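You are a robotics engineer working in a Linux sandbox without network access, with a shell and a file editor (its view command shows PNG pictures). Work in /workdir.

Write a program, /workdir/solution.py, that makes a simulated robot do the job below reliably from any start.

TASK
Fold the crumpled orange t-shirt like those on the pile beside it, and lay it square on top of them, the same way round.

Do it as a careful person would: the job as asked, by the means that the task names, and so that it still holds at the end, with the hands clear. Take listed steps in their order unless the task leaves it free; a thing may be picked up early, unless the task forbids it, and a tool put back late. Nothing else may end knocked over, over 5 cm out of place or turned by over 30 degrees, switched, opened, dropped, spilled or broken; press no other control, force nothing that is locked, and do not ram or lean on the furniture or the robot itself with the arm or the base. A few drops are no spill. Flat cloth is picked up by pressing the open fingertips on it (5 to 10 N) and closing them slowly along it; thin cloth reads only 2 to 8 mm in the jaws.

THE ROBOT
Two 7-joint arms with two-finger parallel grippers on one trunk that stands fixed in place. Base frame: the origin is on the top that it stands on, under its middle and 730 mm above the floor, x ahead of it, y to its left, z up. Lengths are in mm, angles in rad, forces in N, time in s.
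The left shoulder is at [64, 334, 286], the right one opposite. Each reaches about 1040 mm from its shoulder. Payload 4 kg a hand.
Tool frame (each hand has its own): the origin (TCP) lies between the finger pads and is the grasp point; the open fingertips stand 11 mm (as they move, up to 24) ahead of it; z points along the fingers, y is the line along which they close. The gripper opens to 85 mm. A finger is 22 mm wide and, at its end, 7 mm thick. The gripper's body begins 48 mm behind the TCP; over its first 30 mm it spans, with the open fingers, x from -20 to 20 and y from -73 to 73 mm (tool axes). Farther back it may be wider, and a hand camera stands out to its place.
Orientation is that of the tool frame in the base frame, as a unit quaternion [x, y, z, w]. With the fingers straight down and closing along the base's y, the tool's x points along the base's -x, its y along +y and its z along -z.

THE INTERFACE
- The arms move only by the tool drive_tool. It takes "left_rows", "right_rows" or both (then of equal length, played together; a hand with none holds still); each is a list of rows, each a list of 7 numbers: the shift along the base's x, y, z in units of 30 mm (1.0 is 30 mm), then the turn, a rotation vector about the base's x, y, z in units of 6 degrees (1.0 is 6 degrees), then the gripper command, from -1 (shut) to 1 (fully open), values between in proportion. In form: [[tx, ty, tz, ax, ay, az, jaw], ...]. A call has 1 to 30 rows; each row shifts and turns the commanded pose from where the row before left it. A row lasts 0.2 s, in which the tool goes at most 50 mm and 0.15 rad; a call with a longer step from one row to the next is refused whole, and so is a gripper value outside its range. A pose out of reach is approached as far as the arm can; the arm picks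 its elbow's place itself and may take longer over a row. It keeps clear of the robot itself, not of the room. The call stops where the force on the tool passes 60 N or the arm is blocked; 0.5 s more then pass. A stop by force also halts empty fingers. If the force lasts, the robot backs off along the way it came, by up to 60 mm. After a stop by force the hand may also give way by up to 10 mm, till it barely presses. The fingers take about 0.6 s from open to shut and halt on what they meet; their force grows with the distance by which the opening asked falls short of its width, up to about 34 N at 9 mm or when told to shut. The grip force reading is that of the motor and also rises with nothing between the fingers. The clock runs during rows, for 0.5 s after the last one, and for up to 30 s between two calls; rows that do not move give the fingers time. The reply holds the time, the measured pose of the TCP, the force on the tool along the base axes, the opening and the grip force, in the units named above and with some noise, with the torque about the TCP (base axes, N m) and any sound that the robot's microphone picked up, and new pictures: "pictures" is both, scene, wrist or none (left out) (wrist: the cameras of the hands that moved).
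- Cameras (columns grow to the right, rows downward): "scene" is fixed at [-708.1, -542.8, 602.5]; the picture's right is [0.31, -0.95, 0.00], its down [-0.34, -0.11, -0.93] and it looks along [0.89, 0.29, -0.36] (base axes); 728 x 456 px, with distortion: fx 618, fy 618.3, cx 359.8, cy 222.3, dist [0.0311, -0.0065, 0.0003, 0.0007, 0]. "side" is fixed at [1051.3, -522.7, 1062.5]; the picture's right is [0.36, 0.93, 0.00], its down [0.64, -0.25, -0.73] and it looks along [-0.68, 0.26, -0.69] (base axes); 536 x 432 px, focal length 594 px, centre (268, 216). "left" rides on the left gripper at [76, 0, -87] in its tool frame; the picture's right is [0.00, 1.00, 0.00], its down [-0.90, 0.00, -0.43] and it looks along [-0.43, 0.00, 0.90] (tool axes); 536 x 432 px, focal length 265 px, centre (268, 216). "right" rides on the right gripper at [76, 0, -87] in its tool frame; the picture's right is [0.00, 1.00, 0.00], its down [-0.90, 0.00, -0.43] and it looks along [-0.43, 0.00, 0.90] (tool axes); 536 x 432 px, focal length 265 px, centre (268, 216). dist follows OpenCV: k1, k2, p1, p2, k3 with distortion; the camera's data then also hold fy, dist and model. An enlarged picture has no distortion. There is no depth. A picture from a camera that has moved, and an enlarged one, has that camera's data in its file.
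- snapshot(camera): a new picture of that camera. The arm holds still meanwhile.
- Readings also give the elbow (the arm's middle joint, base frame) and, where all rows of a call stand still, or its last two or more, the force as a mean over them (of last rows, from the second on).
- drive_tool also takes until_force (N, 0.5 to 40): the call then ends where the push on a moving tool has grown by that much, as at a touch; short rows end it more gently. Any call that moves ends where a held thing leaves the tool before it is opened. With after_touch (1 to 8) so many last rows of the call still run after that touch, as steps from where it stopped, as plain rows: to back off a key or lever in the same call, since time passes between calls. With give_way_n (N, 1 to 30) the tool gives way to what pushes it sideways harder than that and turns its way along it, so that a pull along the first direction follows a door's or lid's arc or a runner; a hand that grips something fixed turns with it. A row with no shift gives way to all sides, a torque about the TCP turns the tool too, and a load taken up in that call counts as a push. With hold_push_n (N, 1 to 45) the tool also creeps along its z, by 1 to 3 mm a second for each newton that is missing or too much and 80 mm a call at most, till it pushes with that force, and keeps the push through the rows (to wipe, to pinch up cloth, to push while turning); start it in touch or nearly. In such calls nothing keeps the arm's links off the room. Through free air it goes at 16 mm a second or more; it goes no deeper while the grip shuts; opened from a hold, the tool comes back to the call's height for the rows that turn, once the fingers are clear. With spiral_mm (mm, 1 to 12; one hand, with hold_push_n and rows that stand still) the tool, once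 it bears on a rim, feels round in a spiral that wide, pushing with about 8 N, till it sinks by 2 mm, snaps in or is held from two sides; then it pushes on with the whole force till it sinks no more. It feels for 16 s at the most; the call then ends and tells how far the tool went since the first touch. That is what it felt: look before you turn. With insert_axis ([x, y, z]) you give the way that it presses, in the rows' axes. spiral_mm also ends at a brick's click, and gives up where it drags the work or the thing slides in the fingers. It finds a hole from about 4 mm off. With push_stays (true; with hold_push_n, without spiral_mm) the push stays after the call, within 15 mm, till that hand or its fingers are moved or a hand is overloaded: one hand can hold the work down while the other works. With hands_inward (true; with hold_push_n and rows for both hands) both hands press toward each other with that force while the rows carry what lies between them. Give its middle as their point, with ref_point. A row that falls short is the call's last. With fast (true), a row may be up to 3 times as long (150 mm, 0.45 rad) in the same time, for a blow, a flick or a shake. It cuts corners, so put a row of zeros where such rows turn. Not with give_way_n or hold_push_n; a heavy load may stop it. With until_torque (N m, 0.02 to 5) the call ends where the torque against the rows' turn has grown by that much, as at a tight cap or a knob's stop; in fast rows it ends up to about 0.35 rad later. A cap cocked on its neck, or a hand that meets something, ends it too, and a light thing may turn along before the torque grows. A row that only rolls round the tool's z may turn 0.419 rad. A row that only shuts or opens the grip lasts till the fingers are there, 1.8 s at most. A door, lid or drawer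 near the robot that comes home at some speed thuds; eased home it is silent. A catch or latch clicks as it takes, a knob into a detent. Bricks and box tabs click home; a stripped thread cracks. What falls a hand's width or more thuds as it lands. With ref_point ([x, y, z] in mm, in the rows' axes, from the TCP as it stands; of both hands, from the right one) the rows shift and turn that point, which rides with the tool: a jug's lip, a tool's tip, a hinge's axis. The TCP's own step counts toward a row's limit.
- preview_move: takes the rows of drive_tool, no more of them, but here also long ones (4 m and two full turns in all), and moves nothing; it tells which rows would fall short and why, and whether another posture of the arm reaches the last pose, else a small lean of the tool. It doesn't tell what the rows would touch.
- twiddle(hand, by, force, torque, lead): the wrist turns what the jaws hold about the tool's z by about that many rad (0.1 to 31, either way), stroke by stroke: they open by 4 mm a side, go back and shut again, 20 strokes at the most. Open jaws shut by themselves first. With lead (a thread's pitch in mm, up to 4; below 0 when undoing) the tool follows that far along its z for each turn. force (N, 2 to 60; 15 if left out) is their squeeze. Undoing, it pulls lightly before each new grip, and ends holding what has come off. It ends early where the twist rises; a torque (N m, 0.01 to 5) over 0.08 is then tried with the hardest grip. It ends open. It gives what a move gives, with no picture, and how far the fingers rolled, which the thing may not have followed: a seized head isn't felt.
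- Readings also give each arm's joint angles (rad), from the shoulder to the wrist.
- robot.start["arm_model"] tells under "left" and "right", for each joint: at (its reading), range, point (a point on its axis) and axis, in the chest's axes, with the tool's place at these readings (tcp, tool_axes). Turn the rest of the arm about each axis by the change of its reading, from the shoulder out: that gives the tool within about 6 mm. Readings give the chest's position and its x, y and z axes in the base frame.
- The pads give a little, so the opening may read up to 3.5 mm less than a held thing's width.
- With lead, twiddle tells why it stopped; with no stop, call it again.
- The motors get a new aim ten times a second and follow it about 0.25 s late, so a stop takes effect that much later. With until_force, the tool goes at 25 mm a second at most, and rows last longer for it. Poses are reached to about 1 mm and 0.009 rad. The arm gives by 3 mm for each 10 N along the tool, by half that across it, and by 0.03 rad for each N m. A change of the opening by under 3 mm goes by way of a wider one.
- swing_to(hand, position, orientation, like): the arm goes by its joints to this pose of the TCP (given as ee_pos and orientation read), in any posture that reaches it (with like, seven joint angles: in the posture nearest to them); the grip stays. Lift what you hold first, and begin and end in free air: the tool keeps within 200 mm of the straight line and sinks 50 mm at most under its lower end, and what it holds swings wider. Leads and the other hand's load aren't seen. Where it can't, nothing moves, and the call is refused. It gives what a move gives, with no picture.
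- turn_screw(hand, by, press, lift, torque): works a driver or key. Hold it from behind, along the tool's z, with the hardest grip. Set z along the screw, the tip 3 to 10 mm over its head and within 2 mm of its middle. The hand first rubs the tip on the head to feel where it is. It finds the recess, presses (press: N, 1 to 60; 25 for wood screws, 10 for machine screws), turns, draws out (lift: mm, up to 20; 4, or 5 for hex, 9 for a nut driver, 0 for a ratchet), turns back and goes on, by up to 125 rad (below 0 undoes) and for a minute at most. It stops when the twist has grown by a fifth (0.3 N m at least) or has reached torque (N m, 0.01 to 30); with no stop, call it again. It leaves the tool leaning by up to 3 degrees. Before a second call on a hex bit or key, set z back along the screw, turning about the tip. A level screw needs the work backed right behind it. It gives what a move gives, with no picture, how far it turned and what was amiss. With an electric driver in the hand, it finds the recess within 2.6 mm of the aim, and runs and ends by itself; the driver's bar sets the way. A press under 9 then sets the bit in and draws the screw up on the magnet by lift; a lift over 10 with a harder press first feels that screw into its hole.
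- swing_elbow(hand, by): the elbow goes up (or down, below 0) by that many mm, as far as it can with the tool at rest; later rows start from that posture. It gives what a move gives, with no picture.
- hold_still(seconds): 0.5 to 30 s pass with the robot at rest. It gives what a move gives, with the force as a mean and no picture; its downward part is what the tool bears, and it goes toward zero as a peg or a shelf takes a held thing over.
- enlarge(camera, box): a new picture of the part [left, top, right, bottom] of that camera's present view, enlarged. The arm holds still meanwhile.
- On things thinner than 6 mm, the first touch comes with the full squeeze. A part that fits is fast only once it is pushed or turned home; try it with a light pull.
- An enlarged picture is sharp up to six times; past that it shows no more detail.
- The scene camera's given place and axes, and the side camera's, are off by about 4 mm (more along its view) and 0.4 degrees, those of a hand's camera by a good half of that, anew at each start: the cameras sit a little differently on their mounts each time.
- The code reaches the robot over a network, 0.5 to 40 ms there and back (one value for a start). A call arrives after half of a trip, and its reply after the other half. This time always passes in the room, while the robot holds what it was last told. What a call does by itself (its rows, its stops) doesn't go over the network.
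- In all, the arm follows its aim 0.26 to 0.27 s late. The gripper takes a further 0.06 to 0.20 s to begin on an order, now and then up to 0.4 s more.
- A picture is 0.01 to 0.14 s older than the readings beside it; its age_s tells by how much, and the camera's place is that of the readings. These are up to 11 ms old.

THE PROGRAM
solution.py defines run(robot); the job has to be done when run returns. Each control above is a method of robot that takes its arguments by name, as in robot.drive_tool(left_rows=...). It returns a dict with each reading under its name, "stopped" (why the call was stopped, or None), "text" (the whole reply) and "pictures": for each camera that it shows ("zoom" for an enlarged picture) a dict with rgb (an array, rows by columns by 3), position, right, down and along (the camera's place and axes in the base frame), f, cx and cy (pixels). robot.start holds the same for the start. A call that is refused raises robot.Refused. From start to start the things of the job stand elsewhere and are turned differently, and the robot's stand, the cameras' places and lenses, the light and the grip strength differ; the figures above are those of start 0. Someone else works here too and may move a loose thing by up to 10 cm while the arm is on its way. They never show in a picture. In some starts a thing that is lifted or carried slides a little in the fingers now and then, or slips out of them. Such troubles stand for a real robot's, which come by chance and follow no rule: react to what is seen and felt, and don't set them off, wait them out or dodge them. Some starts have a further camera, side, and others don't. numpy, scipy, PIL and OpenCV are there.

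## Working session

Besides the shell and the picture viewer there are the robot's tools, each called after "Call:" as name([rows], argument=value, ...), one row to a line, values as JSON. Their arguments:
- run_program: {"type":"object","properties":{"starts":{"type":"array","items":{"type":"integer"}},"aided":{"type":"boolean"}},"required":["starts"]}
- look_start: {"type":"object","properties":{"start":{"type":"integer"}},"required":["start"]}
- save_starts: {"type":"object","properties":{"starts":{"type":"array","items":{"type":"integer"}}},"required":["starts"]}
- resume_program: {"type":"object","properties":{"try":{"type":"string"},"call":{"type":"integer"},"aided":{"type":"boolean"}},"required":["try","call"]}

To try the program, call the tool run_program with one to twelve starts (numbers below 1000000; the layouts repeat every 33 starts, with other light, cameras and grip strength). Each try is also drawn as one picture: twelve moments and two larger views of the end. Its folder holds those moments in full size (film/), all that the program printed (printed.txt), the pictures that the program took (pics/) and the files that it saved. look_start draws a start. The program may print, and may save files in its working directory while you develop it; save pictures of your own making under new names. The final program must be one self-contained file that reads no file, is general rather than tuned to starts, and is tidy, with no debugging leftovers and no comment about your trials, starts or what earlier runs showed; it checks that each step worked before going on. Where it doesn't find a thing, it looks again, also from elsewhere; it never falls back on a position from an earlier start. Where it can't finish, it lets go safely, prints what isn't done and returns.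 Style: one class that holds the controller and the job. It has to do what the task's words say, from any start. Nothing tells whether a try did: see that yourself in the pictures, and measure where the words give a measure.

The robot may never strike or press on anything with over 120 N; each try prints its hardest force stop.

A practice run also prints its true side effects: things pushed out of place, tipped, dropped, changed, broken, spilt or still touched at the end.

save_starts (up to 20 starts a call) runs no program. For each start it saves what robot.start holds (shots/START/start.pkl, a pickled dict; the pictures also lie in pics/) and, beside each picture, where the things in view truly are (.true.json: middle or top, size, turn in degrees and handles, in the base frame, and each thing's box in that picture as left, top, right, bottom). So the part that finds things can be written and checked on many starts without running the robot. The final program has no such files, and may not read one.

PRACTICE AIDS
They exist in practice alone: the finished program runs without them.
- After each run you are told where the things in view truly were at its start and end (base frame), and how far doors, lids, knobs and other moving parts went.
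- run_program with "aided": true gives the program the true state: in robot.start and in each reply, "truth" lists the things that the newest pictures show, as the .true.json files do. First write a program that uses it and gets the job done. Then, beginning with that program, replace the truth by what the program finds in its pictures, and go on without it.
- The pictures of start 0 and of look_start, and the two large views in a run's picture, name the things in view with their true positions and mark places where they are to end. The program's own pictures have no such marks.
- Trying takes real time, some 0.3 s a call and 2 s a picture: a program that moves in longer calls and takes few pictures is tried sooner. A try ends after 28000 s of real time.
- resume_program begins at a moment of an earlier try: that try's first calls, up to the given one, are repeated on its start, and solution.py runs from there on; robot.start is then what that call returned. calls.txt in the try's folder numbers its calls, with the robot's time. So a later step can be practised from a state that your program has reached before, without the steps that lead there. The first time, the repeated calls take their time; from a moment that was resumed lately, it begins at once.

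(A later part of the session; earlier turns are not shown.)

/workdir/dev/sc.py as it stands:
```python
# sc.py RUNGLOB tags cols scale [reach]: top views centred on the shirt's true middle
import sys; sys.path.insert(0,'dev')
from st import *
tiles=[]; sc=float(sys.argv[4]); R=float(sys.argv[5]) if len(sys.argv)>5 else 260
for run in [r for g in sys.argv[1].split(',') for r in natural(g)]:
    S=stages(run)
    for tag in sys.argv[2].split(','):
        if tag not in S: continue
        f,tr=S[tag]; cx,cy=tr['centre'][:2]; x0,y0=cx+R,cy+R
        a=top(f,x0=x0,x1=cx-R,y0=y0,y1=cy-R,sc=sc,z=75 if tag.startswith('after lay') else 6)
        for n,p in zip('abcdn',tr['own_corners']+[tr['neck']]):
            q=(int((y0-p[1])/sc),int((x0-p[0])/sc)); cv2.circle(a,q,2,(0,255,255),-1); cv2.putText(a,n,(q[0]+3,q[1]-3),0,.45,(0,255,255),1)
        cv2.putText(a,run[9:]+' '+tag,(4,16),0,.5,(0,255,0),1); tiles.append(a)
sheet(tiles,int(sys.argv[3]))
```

Call:
run_program(starts=[21,25,14,16,20,29,3,15,23,17,27,0], aided=true)

```text
start 21: the program ran to its end; ended at 175 s after 67 calls; force stops 0; side effects: none; picture: runs/017_start21/film.png
truly, at the start (base frame, mm): orange junior crew t-shirt middle [257.0, -116.0, 26.0], its own corners (two of the hem, then the upper outer ends) [[244.0, -58.0, 6.0], [285.0, -92.0, 2.0], [223.0, -121.0, 1.0], [402.0, -139.0, 7.0]], the middle of its top edge [288.0, -162.0, 2.0], 20% lying open; folded orange t-shirt middle [303.0, 248.0, 52.0], turned 90.0 degrees; folded orange t-shirt middle [303.0, 246.0, 31.0], turned 91.0 degrees; folded orange t-shirt middle [300.0, 254.0, 10.0], turned 89.0 degrees
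truly, at the end (base frame, mm): orange junior crew t-shirt middle [301.0, 216.0, 66.0], its own corners (two of the hem, then the upper outer ends) [[185.0, 174.0, 58.0], [216.0, 234.0, 64.0], [289.0, 219.0, 63.0], [257.0, 267.0, 80.0]], the middle of its top edge [183.0, 188.0, 66.0], 23% lying open; folded orange t-shirt middle [299.0, 270.0, 52.0], turned 91.0 degrees; folded orange t-shirt middle [299.0, 263.0, 31.0], turned 93.0 degrees; folded orange t-shirt middle [304.0, 268.0, 10.0], turned 86.0 degrees
Going on from a new look: the fingers do not get hold of the cloth
['pick_up', 'spread', 'halve', 'lay_on_pile', 'lay_on_pile']

start 25: the program ran to its end; ended at 154 s after 57 calls; force stops 0; side effects: none; picture: runs/017_start25/film.png
truly, at the start (base frame, mm): orange junior crew t-shirt middle [283.0, -97.0, 26.0], its own corners (two of the hem, then the upper outer ends) [[261.0, -41.0, 6.0], [307.0, -68.0, 2.0], [249.0, -105.0, 1.0], [429.0, -99.0, 7.0]], the middle of its top edge [320.0, -138.0, 2.0], 20% lying open; folded orange t-shirt middle [303.0, 248.0, 52.0], turned 90.0 degrees; folded orange t-shirt middle [303.0, 246.0, 31.0], turned 91.0 degrees; folded orange t-shirt middle [300.0, 254.0, 10.0], turned 89.0 degrees
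truly, at the end (base frame, mm): orange junior crew t-shirt middle [302.0, 258.0, 77.0], its own corners (two of the hem, then the upper outer ends) [[194.0, 208.0, 68.0], [193.0, 264.0, 64.0], [261.0, 233.0, 63.0], [307.0, 326.0, 76.0]], the middle of its top edge [187.0, 237.0, 70.0], 25% lying open; folded orange t-shirt middle [304.0, 247.0, 52.0], turned 90.0 degrees; folded orange t-shirt middle [304.0, 246.0, 31.0], turned 91.0 degrees; folded orange t-shirt middle [300.0, 254.0, 10.0], turned 88.0 degrees
['pick_up', 'spread', 'halve', 'lay_on_pile', 'lay_on_pile']

start 14: the program ran to its end; ended at 147 s after 55 calls; force stops 0; side effects: none; picture: runs/017_start14/film.png
truly, at the start (base frame, mm): orange junior crew t-shirt middle [377.0, -93.0, 26.0], its own corners (two of the hem, then the upper outer ends) [[365.0, -35.0, 6.0], [406.0, -69.0, 2.0], [343.0, -97.0, 1.0], [521.0, -119.0, 7.0]], the middle of its top edge [407.0, -140.0, 2.0], 21% lying open; folded orange t-shirt middle [403.0, 247.0, 52.0], turned 90.0 degrees; folded orange t-shirt middle [403.0, 246.0, 31.0], turned 91.0 degrees; folded orange t-shirt middle [400.0, 254.0, 10.0], turned 89.0 degrees
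truly, at the end (base frame, mm): orange junior crew t-shirt middle [405.0, 258.0, 74.0], its own corners (two of the hem, then the upper outer ends) [[300.0, 235.0, 65.0], [319.0, 253.0, 64.0], [393.0, 218.0, 63.0], [368.0, 320.0, 76.0]], the middle of its top edge [283.0, 247.0, 65.0], 26% lying open; folded orange t-shirt middle [403.0, 247.0, 52.0], turned 90.0 degrees; folded orange t-shirt middle [403.0, 246.0, 31.0], turned 91.0 degrees; folded orange t-shirt middle [400.0, 254.0, 10.0], turned 89.0 degrees
['pick_up', 'spread', 'halve', 'lay_on_pile', 'lay_on_pile']

start 16: the program ran to its end; ended at 145 s after 55 calls; force stops 0; side effects: none; picture: runs/017_start16/film.png
truly, at the start (base frame, mm): orange junior crew t-shirt middle [392.0, -112.0, 26.0], its own corners (two of the hem, then the upper outer ends) [[384.0, -53.0, 6.0], [423.0, -90.0, 2.0], [357.0, -112.0, 1.0], [533.0, -149.0, 7.0]], the middle of its top edge [418.0, -160.0, 2.0], 20% lying open; folded orange t-shirt middle [403.0, 247.0, 52.0], turned 90.0 degrees; folded orange t-shirt middle [403.0, 246.0, 31.0], turned 91.0 degrees; folded orange t-shirt middle [400.0, 254.0, 10.0], turned 89.0 degrees
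truly, at the end (base frame, mm): orange junior crew t-shirt middle [403.0, 257.0, 76.0], its own corners (two of the hem, then the upper outer ends) [[286.0, 202.0, 65.0], [331.0, 246.0, 64.0], [389.0, 218.0, 63.0], [363.0, 321.0, 80.0]], the middle of its top edge [281.0, 247.0, 64.0], 26% lying open; folded orange t-shirt middle [403.0, 247.0, 52.0], turned 90.0 degrees; folded orange t-shirt middle [403.0, 246.0, 31.0], turned 91.0 degrees; folded orange t-shirt middle [400.0, 254.0, 10.0], turned 89.0 degrees
['pick_up', 'spread', 'halve', 'lay_on_pile', 'lay_on_pile']

start 20: the program ran to its end; ended at 150 s after 57 calls; force stops 0; side effects: none; picture: runs/017_start20/film.png
truly, at the start (base frame, mm): orange junior crew t-shirt middle [334.0, -85.0, 26.0], its own corners (two of the hem, then the upper outer ends) [[309.0, -31.0, 6.0], [357.0, -55.0, 2.0], [301.0, -96.0, 1.0], [480.0, -77.0, 7.0]], the middle of its top edge [374.0, -123.0, 2.0], 20% lying open; folded orange t-shirt middle [403.0, 247.0, 52.0], turned 90.0 degrees; folded orange t-shirt middle [403.0, 246.0, 31.0], turned 91.0 degrees; folded orange t-shirt middle [400.0, 254.0, 10.0], turned 89.0 degrees
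truly, at the end (base frame, mm): orange junior crew t-shirt middle [438.0, 238.0, 79.0], its own corners (two of the hem, then the upper outer ends) [[545.0, 240.0, 2.0], [474.0, 135.0, 60.0], [390.0, 207.0, 63.0], [367.0, 315.0, 68.0]], the middle of its top edge [290.0, 273.0, 64.0], 25% lying open; folded orange t-shirt middle [404.0, 238.0, 52.0], turned 90.0 degrees; folded orange t-shirt middle [404.0, 238.0, 31.0], turned 91.0 degrees; folded orange t-shirt middle [400.0, 249.0, 10.0], turned 89.0 degrees
['pick_up', 'spread', 'halve', 'lay_on_pile', 'lay_on_pile']

start 29: the program ran to its end; ended at 154 s after 55 calls; force stops 0; side effects: none; picture: runs/017_start29/film.png
truly, at the start (base frame, mm): orange junior crew t-shirt middle [421.0, -409.0, 26.0], its own corners (two of the hem, then the upper outer ends) [[464.0, -367.0, 6.0], [457.0, -420.0, 2.0], [400.0, -381.0, 1.0], [475.0, -544.0, 7.0]], the middle of its top edge [398.0, -459.0, 2.0], 20% lying open; folded orange t-shirt middle [672.0, -181.0, 52.0], turned 45.0 degrees; folded orange t-shirt middle [672.0, -182.0, 31.0], turned 46.0 degrees; folded orange t-shirt middle [674.0, -174.0, 10.0], turned 44.0 degrees
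truly, at the end (base frame, mm): orange junior crew t-shirt middle [689.0, -184.0, 76.0], its own corners (two of the hem, then the upper outer ends) [[588.0, -121.0, 67.0], [623.0, -109.0, 64.0], [648.0, -174.0, 63.0], [721.0, -124.0, 76.0]], the middle of its top edge [614.0, -131.0, 78.0], 26% lying open; folded orange t-shirt middle [663.0, -190.0, 52.0], turned 45.0 degrees; folded orange t-shirt middle [662.0, -191.0, 31.0], turned 46.0 degrees; folded orange t-shirt middle [665.0, -183.0, 10.0], turned 44.0 degrees
['pick_up', 'spread', 'halve', 'lay_on_pile', 'lay_on_pile']

start 3: the program ran to its end; ended at 149 s after 54 calls; force stops 0; side effects: none; picture: runs/017_start3/film.png
truly, at the start (base frame, mm): orange junior crew t-shirt middle [554.0, -446.0, 26.0], its own corners (two of the hem, then the upper outer ends) [[585.0, -395.0, 6.0], [592.0, -448.0, 2.0], [527.0, -425.0, 1.0], [642.0, -562.0, 7.0]], the middle of its top edge [545.0, -501.0, 2.0], 20% lying open
truly, at the end (base frame, mm): orange junior crew t-shirt middle [843.0, -237.0, 67.0], its own corners (two of the hem, then the upper outer ends) [[784.0, -196.0, 71.0], [818.0, -224.0, 64.0], [799.0, -188.0, 63.0], [846.0, -158.0, 71.0]], the middle of its top edge [727.0, -168.0, 64.0], 30% lying open; folded orange t-shirt middle [809.0, -256.0, 52.0], turned 45.0 degrees; folded orange t-shirt middle [808.0, -257.0, 31.0], turned 46.0 degrees; folded orange t-shirt middle [811.0, -249.0, 10.0], turned 44.0 degrees
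['pick_up', 'spread', 'halve', 'lay_on_pile', 'lay_on_pile']

start 15: the program ran to its end; ended at 151 s after 54 calls; force stops 0; side effects: none; picture: runs/017_start15/film.png
truly, at the start (base frame, mm): orange junior crew t-shirt middle [482.0, -549.0, 26.0], its own corners (two of the hem, then the upper outer ends) [[493.0, -490.0, 6.0], [518.0, -538.0, 2.0], [449.0, -538.0, 1.0], [604.0, -629.0, 7.0]], the middle of its top edge [492.0, -603.0, 2.0], 20% lying open
truly, at the end (base frame, mm): orange junior crew t-shirt middle [758.0, -311.0, 75.0], its own corners (two of the hem, then the upper outer ends) [[652.0, -262.0, 64.0], [719.0, -250.0, 64.0], [724.0, -309.0, 63.0], [769.0, -252.0, 74.0]], the middle of its top edge [661.0, -234.0, 61.0], 28% lying open; folded orange t-shirt middle [743.0, -322.0, 52.0], turned 45.0 degrees; folded orange t-shirt middle [742.0, -323.0, 31.0], turned 46.0 degrees; folded orange t-shirt middle [745.0, -315.0, 10.0], turned 44.0 degrees
['pick_up', 'spread', 'halve', 'lay_on_pile', 'lay_on_pile']

start 23: the program ran to its end; ended at 233 s after 93 calls; force stops 0; side effects: none; picture: runs/017_start23/film.png
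truly, at the start (base frame, mm): orange junior crew t-shirt middle [359.0, 305.0, 26.0], its own corners (two of the hem, then the upper outer ends) [[308.0, 336.0, 6.0], [361.0, 342.0, 2.0], [338.0, 277.0, 1.0], [476.0, 392.0, 7.0]], the middle of its top edge [413.0, 295.0, 2.0], 21% lying open; folded orange t-shirt middle [181.0, 531.0, 52.0], turned 135.0 degrees; folded orange t-shirt middle [181.0, 530.0, 31.0], turned 136.0 degrees; folded orange t-shirt middle [174.0, 533.0, 10.0], turned 134.0 degrees
truly, at the end (base frame, mm): orange junior crew t-shirt middle [199.0, 548.0, 75.0], its own corners (two of the hem, then the upper outer ends) [[126.0, 432.0, 69.0], [81.0, 499.0, 64.0], [208.0, 566.0, 63.0], [270.0, 534.0, 76.0]], the middle of its top edge [128.0, 472.0, 69.0], 29% lying open
Going on from a new look: an arm fell short of its aim
Going on from a new look: an arm fell short of its aim
Going on from a new look: an arm fell short of its aim
Going on from a new look: an arm fell short of its aim
Not done: the shirt does not lie folded and square on the pile.
['pick_up', 'spread', 'halve', 'lay_on_pile', 'lay_on_pile', 'lay_on_pile', 'lay_on_pile', 'lay_on_pile', 'put_down']

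start 17: the program ran to its end; ended at 148 s after 56 calls; force stops 0; side effects: none; picture: runs/017_start17/film.png
truly, at the start (base frame, mm): orange junior crew t-shirt middle [233.0, -340.0, 26.0], its own corners (two of the hem, then the upper outer ends) [[254.0, -284.0, 6.0], [270.0, -336.0, 2.0], [202.0, -324.0, 1.0], [340.0, -440.0, 7.0]], the middle of its top edge [233.0, -395.0, 2.0], 20% lying open; folded orange t-shirt middle [496.0, -75.0, 52.0], turned 45.0 degrees; folded orange t-shirt middle [495.0, -76.0, 31.0], turned 46.0 degrees; folded orange t-shirt middle [498.0, -68.0, 10.0], turned 44.0 degrees
truly, at the end (base frame, mm): orange junior crew t-shirt middle [497.0, -67.0, 76.0], its own corners (two of the hem, then the upper outer ends) [[374.0, -35.0, 71.0], [438.0, 3.0, 64.0], [454.0, -71.0, 63.0], [523.0, -3.0, 74.0]], the middle of its top edge [400.0, 7.0, 60.0], 26% lying open; folded orange t-shirt middle [495.0, -75.0, 52.0], turned 45.0 degrees; folded orange t-shirt middle [495.0, -76.0, 31.0], turned 46.0 degrees; folded orange t-shirt middle [498.0, -68.0, 10.0], turned 44.0 degrees
['pick_up', 'spread', 'halve', 'lay_on_pile', 'lay_on_pile']

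start 27: the program ran to its end; ended at 152 s after 47 calls; force stops 0; side effects: crew tee is still touched; picture: runs/017_start27/film.png
truly, at the start (base frame, mm): orange junior crew t-shirt middle [218.0, -270.0, 26.0], its own corners (two of the hem, then the upper outer ends) [[234.0, -213.0, 6.0], [255.0, -262.0, 2.0], [186.0, -258.0, 1.0], [335.0, -358.0, 7.0]], the middle of its top edge [224.0, -325.0, 2.0], 20% lying open; folded orange t-shirt middle [460.0, -39.0, 52.0], turned 45.0 degrees; folded orange t-shirt middle [459.0, -40.0, 31.0], turned 46.0 degrees; folded orange t-shirt middle [462.0, -32.0, 10.0], turned 44.0 degrees
truly, at the end (base frame, mm): orange junior crew t-shirt middle [185.0, -177.0, 9.0], its own corners (two of the hem, then the upper outer ends) [[92.0, -468.0, 4.0], [334.0, -288.0, 2.0], [154.0, 56.0, 1.0], [386.0, -223.0, 2.0]], the middle of its top edge [193.0, -18.0, 13.0], 50% lying open; folded orange t-shirt middle [460.0, -39.0, 52.0], turned 45.0 degrees; folded orange t-shirt middle [459.0, -40.0, 31.0], turned 46.0 degrees; folded orange t-shirt middle [462.0, -32.0, 10.0], turned 44.0 degrees
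Going on from a new look: an arm fell short of its aim
['pick_up', 'spread', 'halve', 'spread']

start 0: the program ran to its end; ended at 150 s after 50 calls; force stops 0; side effects: crew tee is still touched; picture: runs/017_start0/film.png
truly, at the start (base frame, mm): orange junior crew t-shirt middle [151.0, -155.0, 26.0], its own corners (two of the hem, then the upper outer ends) [[165.0, -97.0, 6.0], [187.0, -146.0, 2.0], [118.0, -144.0, 1.0], [270.0, -240.0, 7.0]], the middle of its top edge [159.0, -210.0, 2.0], 20% lying open; folded orange t-shirt middle [425.0, -4.0, 52.0], turned 45.0 degrees; folded orange t-shirt middle [424.0, -5.0, 31.0], turned 46.0 degrees; folded orange t-shirt middle [427.0, 3.0, 10.0], turned 44.0 degrees
truly, at the end (base frame, mm): orange junior crew t-shirt middle [157.0, -203.0, 26.0], its own corners (two of the hem, then the upper outer ends) [[113.0, -394.0, 2.0], [281.0, -232.0, 2.0], [129.0, 36.0, 80.0], [250.0, -363.0, 23.0]], the middle of its top edge [73.0, -178.0, 19.0], 35% lying open; folded orange t-shirt middle [425.0, -4.0, 52.0], turned 45.0 degrees; folded orange t-shirt middle [424.0, -5.0, 31.0], turned 46.0 degrees; folded orange t-shirt middle [427.0, 3.0, 10.0], turned 44.0 degrees
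Going on from a new look: there is no free way for the arms
Going on from a new look: an arm fell short of its aim
['pick_up', 'spread', 'pick_up', 'pick_up', 'spread']
```

```bash
cd /workdir; cp -r src old/src017; for s in 21 25 14 16 20 29 3 15 23 17 27 0; do echo "== $s"; grep -h "END print\|TROUBLE" runs/017_start$s/log.txt | cut -c1-200; done; python3 dev/sc.py 'runs/017_*' "after spread,after halve,after lay_on_pile,after lay_on_pile'" 8 2.4 290
```

```text
== 21
  END print [-21.  20.] 0.03 out 6.0 abcdn [[-49.0, 113.0], [-14.0, 85.0], [-34.0, 15.0], [59.0, 28.0], [-4.0, 112.0]]
TROUBLE the fingers do not get hold of the cloth
== 25
  END print [13.  3.] -0.07 out 17.0 abcdn [[-45.0, 104.0], [8.0, 95.0], [-27.0, -10.0], [31.0, 2.0], [5.0, 104.0]]
  END print [ 5. 18.] 0.02 out 2.0 abcdn [[-35.0, 110.0], [21.0, 111.0], [-10.0, 43.0], [83.0, -3.0], [-6.0, 117.0]]
== 14
  END print [ 5. 18.] 0.04 out 3.0 abcdn [[-24.0, 95.0], [14.0, 103.0], [-41.0, 23.0], [47.0, 22.0], [-0.0, 113.0]]
  END print [-2. 26.] 0.03 out 17.0 abcdn [[-10.0, 104.0], [8.0, 85.0], [-26.0, 11.0], [76.0, 37.0], [2.0, 121.0]]
== 16
  END print [ 1. 19.] 0.01 out 6.0 abcdn [[-57.0, 111.0], [20.0, 90.0], [-21.0, 22.0], [-20.0, -30.0], [1.0, 113.0]]
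  END print [-2. 30.] 0.01 out 9.0 abcdn [[-40.0, 118.0], [4.0, 73.0], [-24.0, 15.0], [79.0, 40.0], [6.0, 123.0]]
== 20
  END print [-19.  18.] 0.02 out 18.0 abcdn [[-90.0, 126.0], [-6.0, 78.0], [-22.0, 9.0], [47.0, 35.0], [2.0, 113.0]]
  END print [23. 20.] -0.11 out 44.0 abcdn [[-5.0, -140.0], [-109.0, -69.0], [-37.0, 15.0], [71.0, 38.0], [29.0, 115.0]]
== 29
  END print [  1. -22.] 0.03 out 21.0 abcdn [[-38.0, 108.0], [8.0, 77.0], [2.0, 5.0], [52.0, -11.0], [-5.0, 74.0]]
  END print [-1. -9.] 0.08 out 13.0 abcdn [[-15.0, 102.0], [18.0, 86.0], [-10.0, 22.0], [76.0, 5.0], [-4.0, 77.0]]
== 3
  END print [ 1. 19.] 0.05 out 14.0 abcdn [[-9.0, 62.0], [12.0, 25.0], [47.0, 37.0], [53.0, 24.0], [-19.0, 108.0]]
  END print [-1. 27.] 0.05 out 11.0 abcdn [[13.0, 60.0], [17.0, 16.0], [29.0, 55.0], [84.0, 43.0], [-8.0, 120.0]]
== 15
  END print [-3. 19.] 0.15 out 19.0 abcdn [[-53.0, 100.0], [51.0, 79.0], [25.0, 31.0], [-8.0, -21.0], [-15.0, 109.0]]
  END print [-7. 23.] 0.06 out 15.0 abcdn [[-24.0, 104.0], [32.0, 65.0], [-6.0, 20.0], [66.0, 29.0], [2.0, 118.0]]
== 23
  END print [ 2. -8.] 0.03 out 12.0 abcdn [[-32.0, 115.0], [50.0, 99.0], [10.0, -39.0], [-56.0, -62.0], [11.0, 84.0]]
TROUBLE an arm fell short of its aim
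  END print [ 2. -9.] 0.03 out 13.0 abcdn [[-32.0, 115.0], [50.0, 99.0], [10.0, -39.0], [-56.0, -62.0], [11.0, 84.0]]
TROUBLE an arm fell short of its aim
  END print [ 1. -8.] 0.03 out 11.0 abcdn [[-32.0, 115.0], [50.0, 99.0], [10.0, -39.0], [-56.0, -62.0], [11.0, 84.0]]
TROUBLE an arm fell short of its aim
  END print [ 0. -8.] 0.04 out 11.0 abcdn [[-32.0, 115.0], [50.0, 99.0], [10.0, -39.0], [-56.0, -62.0], [11.0, 84.0]]
TROUBLE an arm fell short of its aim
== 17
  END print [10. 23.] -0.02 out 6.0 abcdn [[-62.0, 113.0], [2.0, 90.0], [-39.0, 18.0], [13.0, 55.0], [8.0, 121.0]]
  END print [-7. 31.] 0.03 out 13.0 abcdn [[-53.0, 114.0], [19.0, 96.0], [-22.0, 32.0], [74.0, 32.0], [-5.0, 126.0]]
== 27
TROUBLE an arm fell short of its aim
== 0
TROUBLE there is no free way for the arms
TROUBLE an arm fell short of its aim
```

View /workdir/dev/o.png

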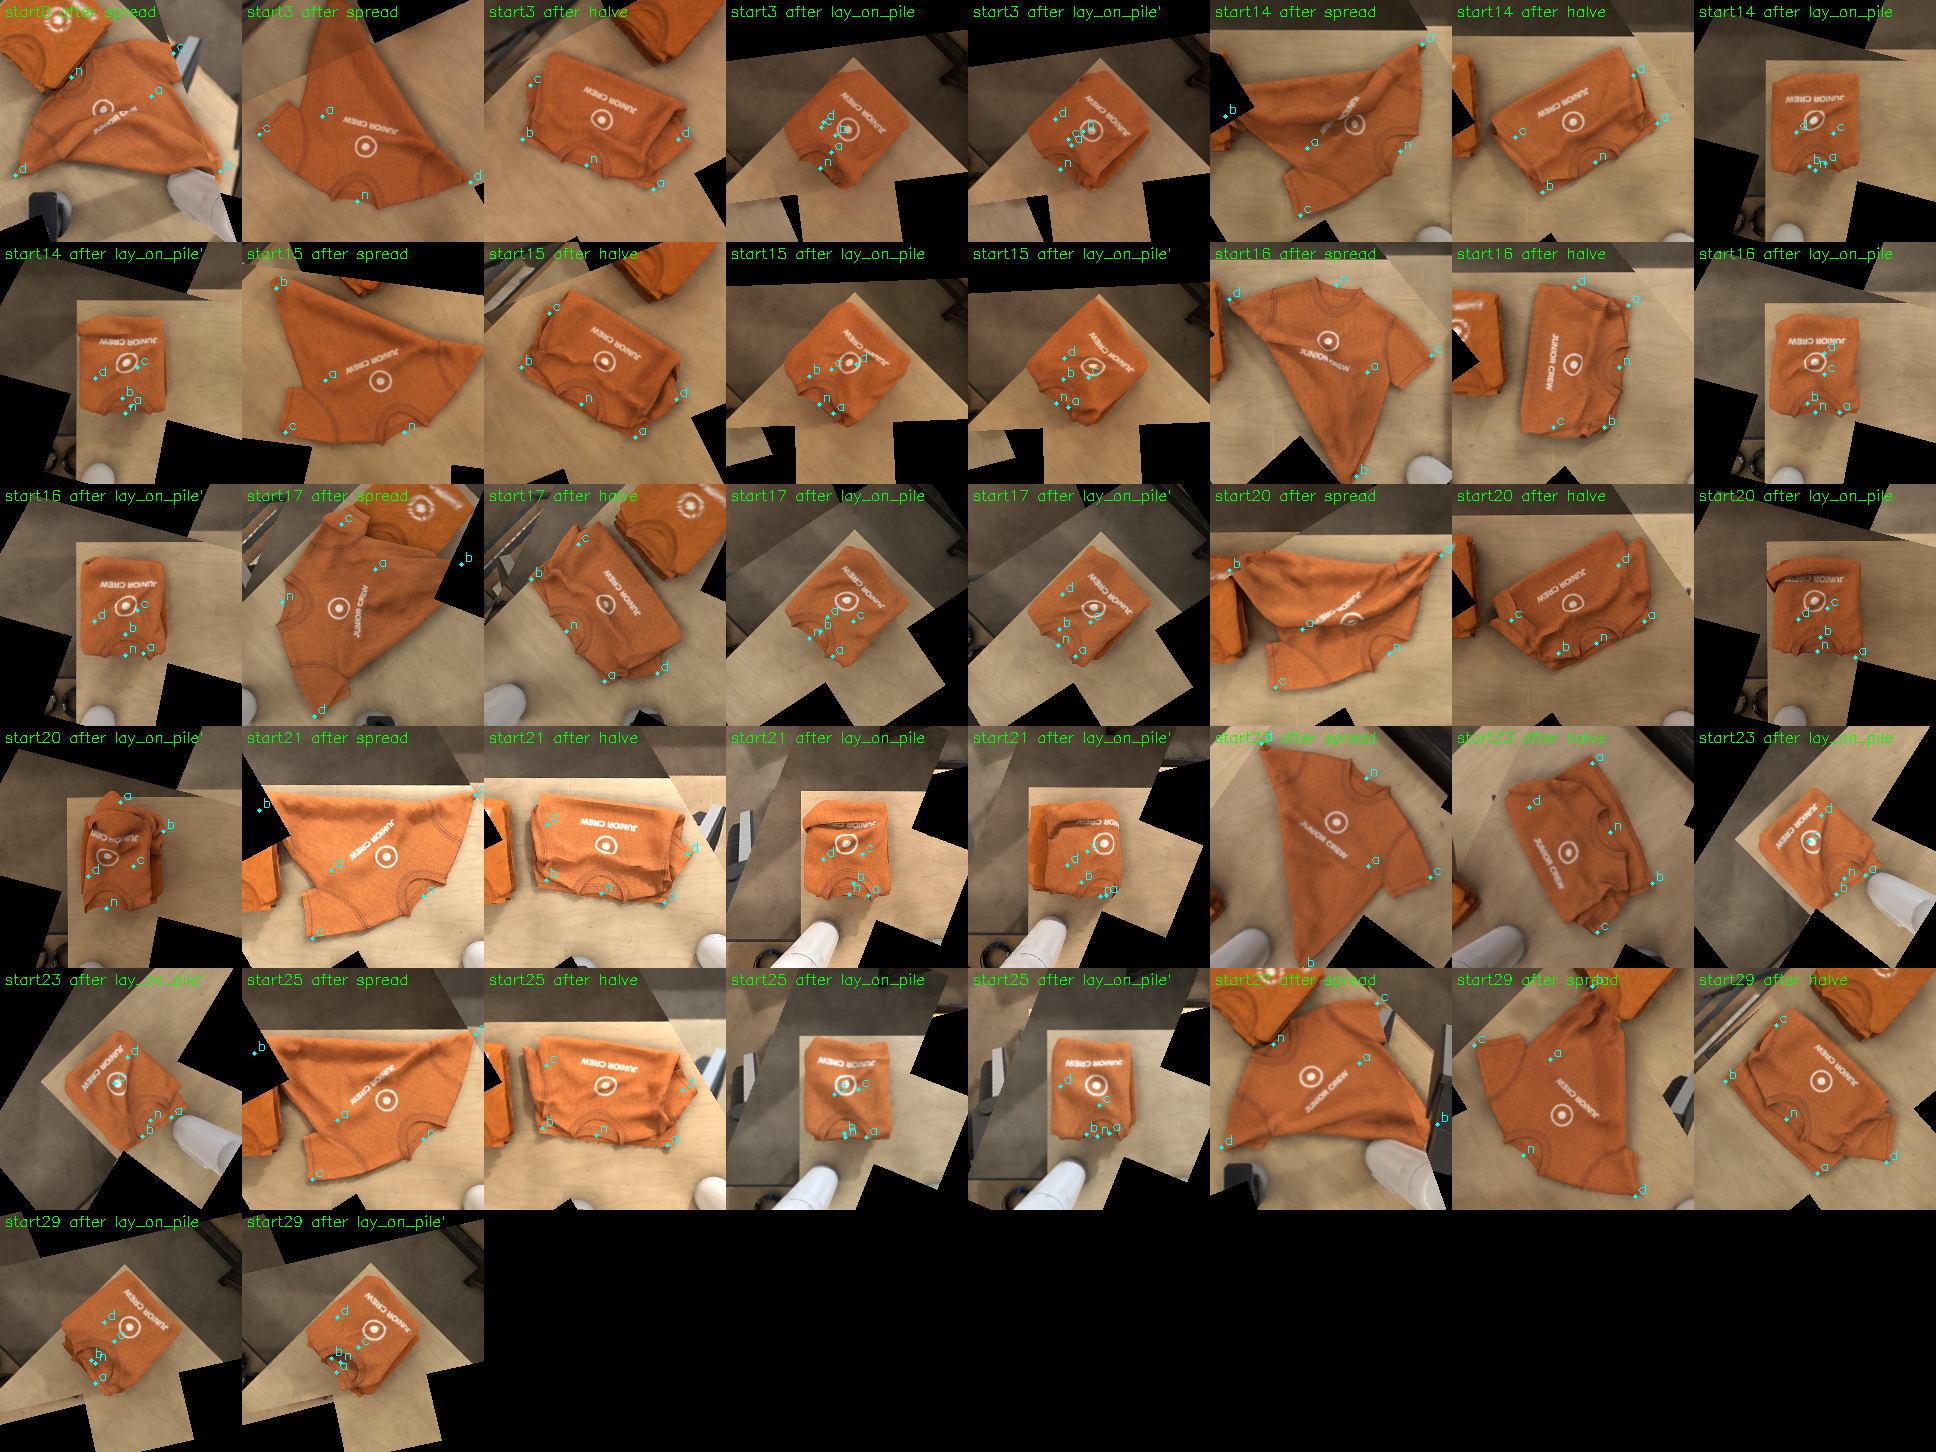

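```bash
cd /workdir; ls; wc -l src/*.py; cat mk.sh
```

```text
dev
mk.sh
old
pics
runs
shots
solution.py
src
start0
  290 src/a_geom.py
  217 src/b_sight.py
  134 src/c_motion.py
  454 src/d_job.py
  111 src/dev_log.py
 1206 total
#!/bin/sh
# mk.sh eN [starts...]: the starts get variants 0, 1, ... in this order
cd /workdir; e=$1; shift
cat src/a_geom.py src/b_sight.py src/c_motion.py src/d_job.py src/dev_log.py dev/$e.py > solution.py
python3 - "$@" <<'PY'
import sys,pickle
keys=[[*map(float,(s:=pickle.load(open(f'shots/{n}/start.pkl','rb')))['left_ee_pos']),*map(float,s['right_ee_pos'])] for n in sys.argv[1:]]
t=open('solution.py').read(); open('solution.py','w').write(t.replace('@KEYS@',repr(keys)))
PY
```

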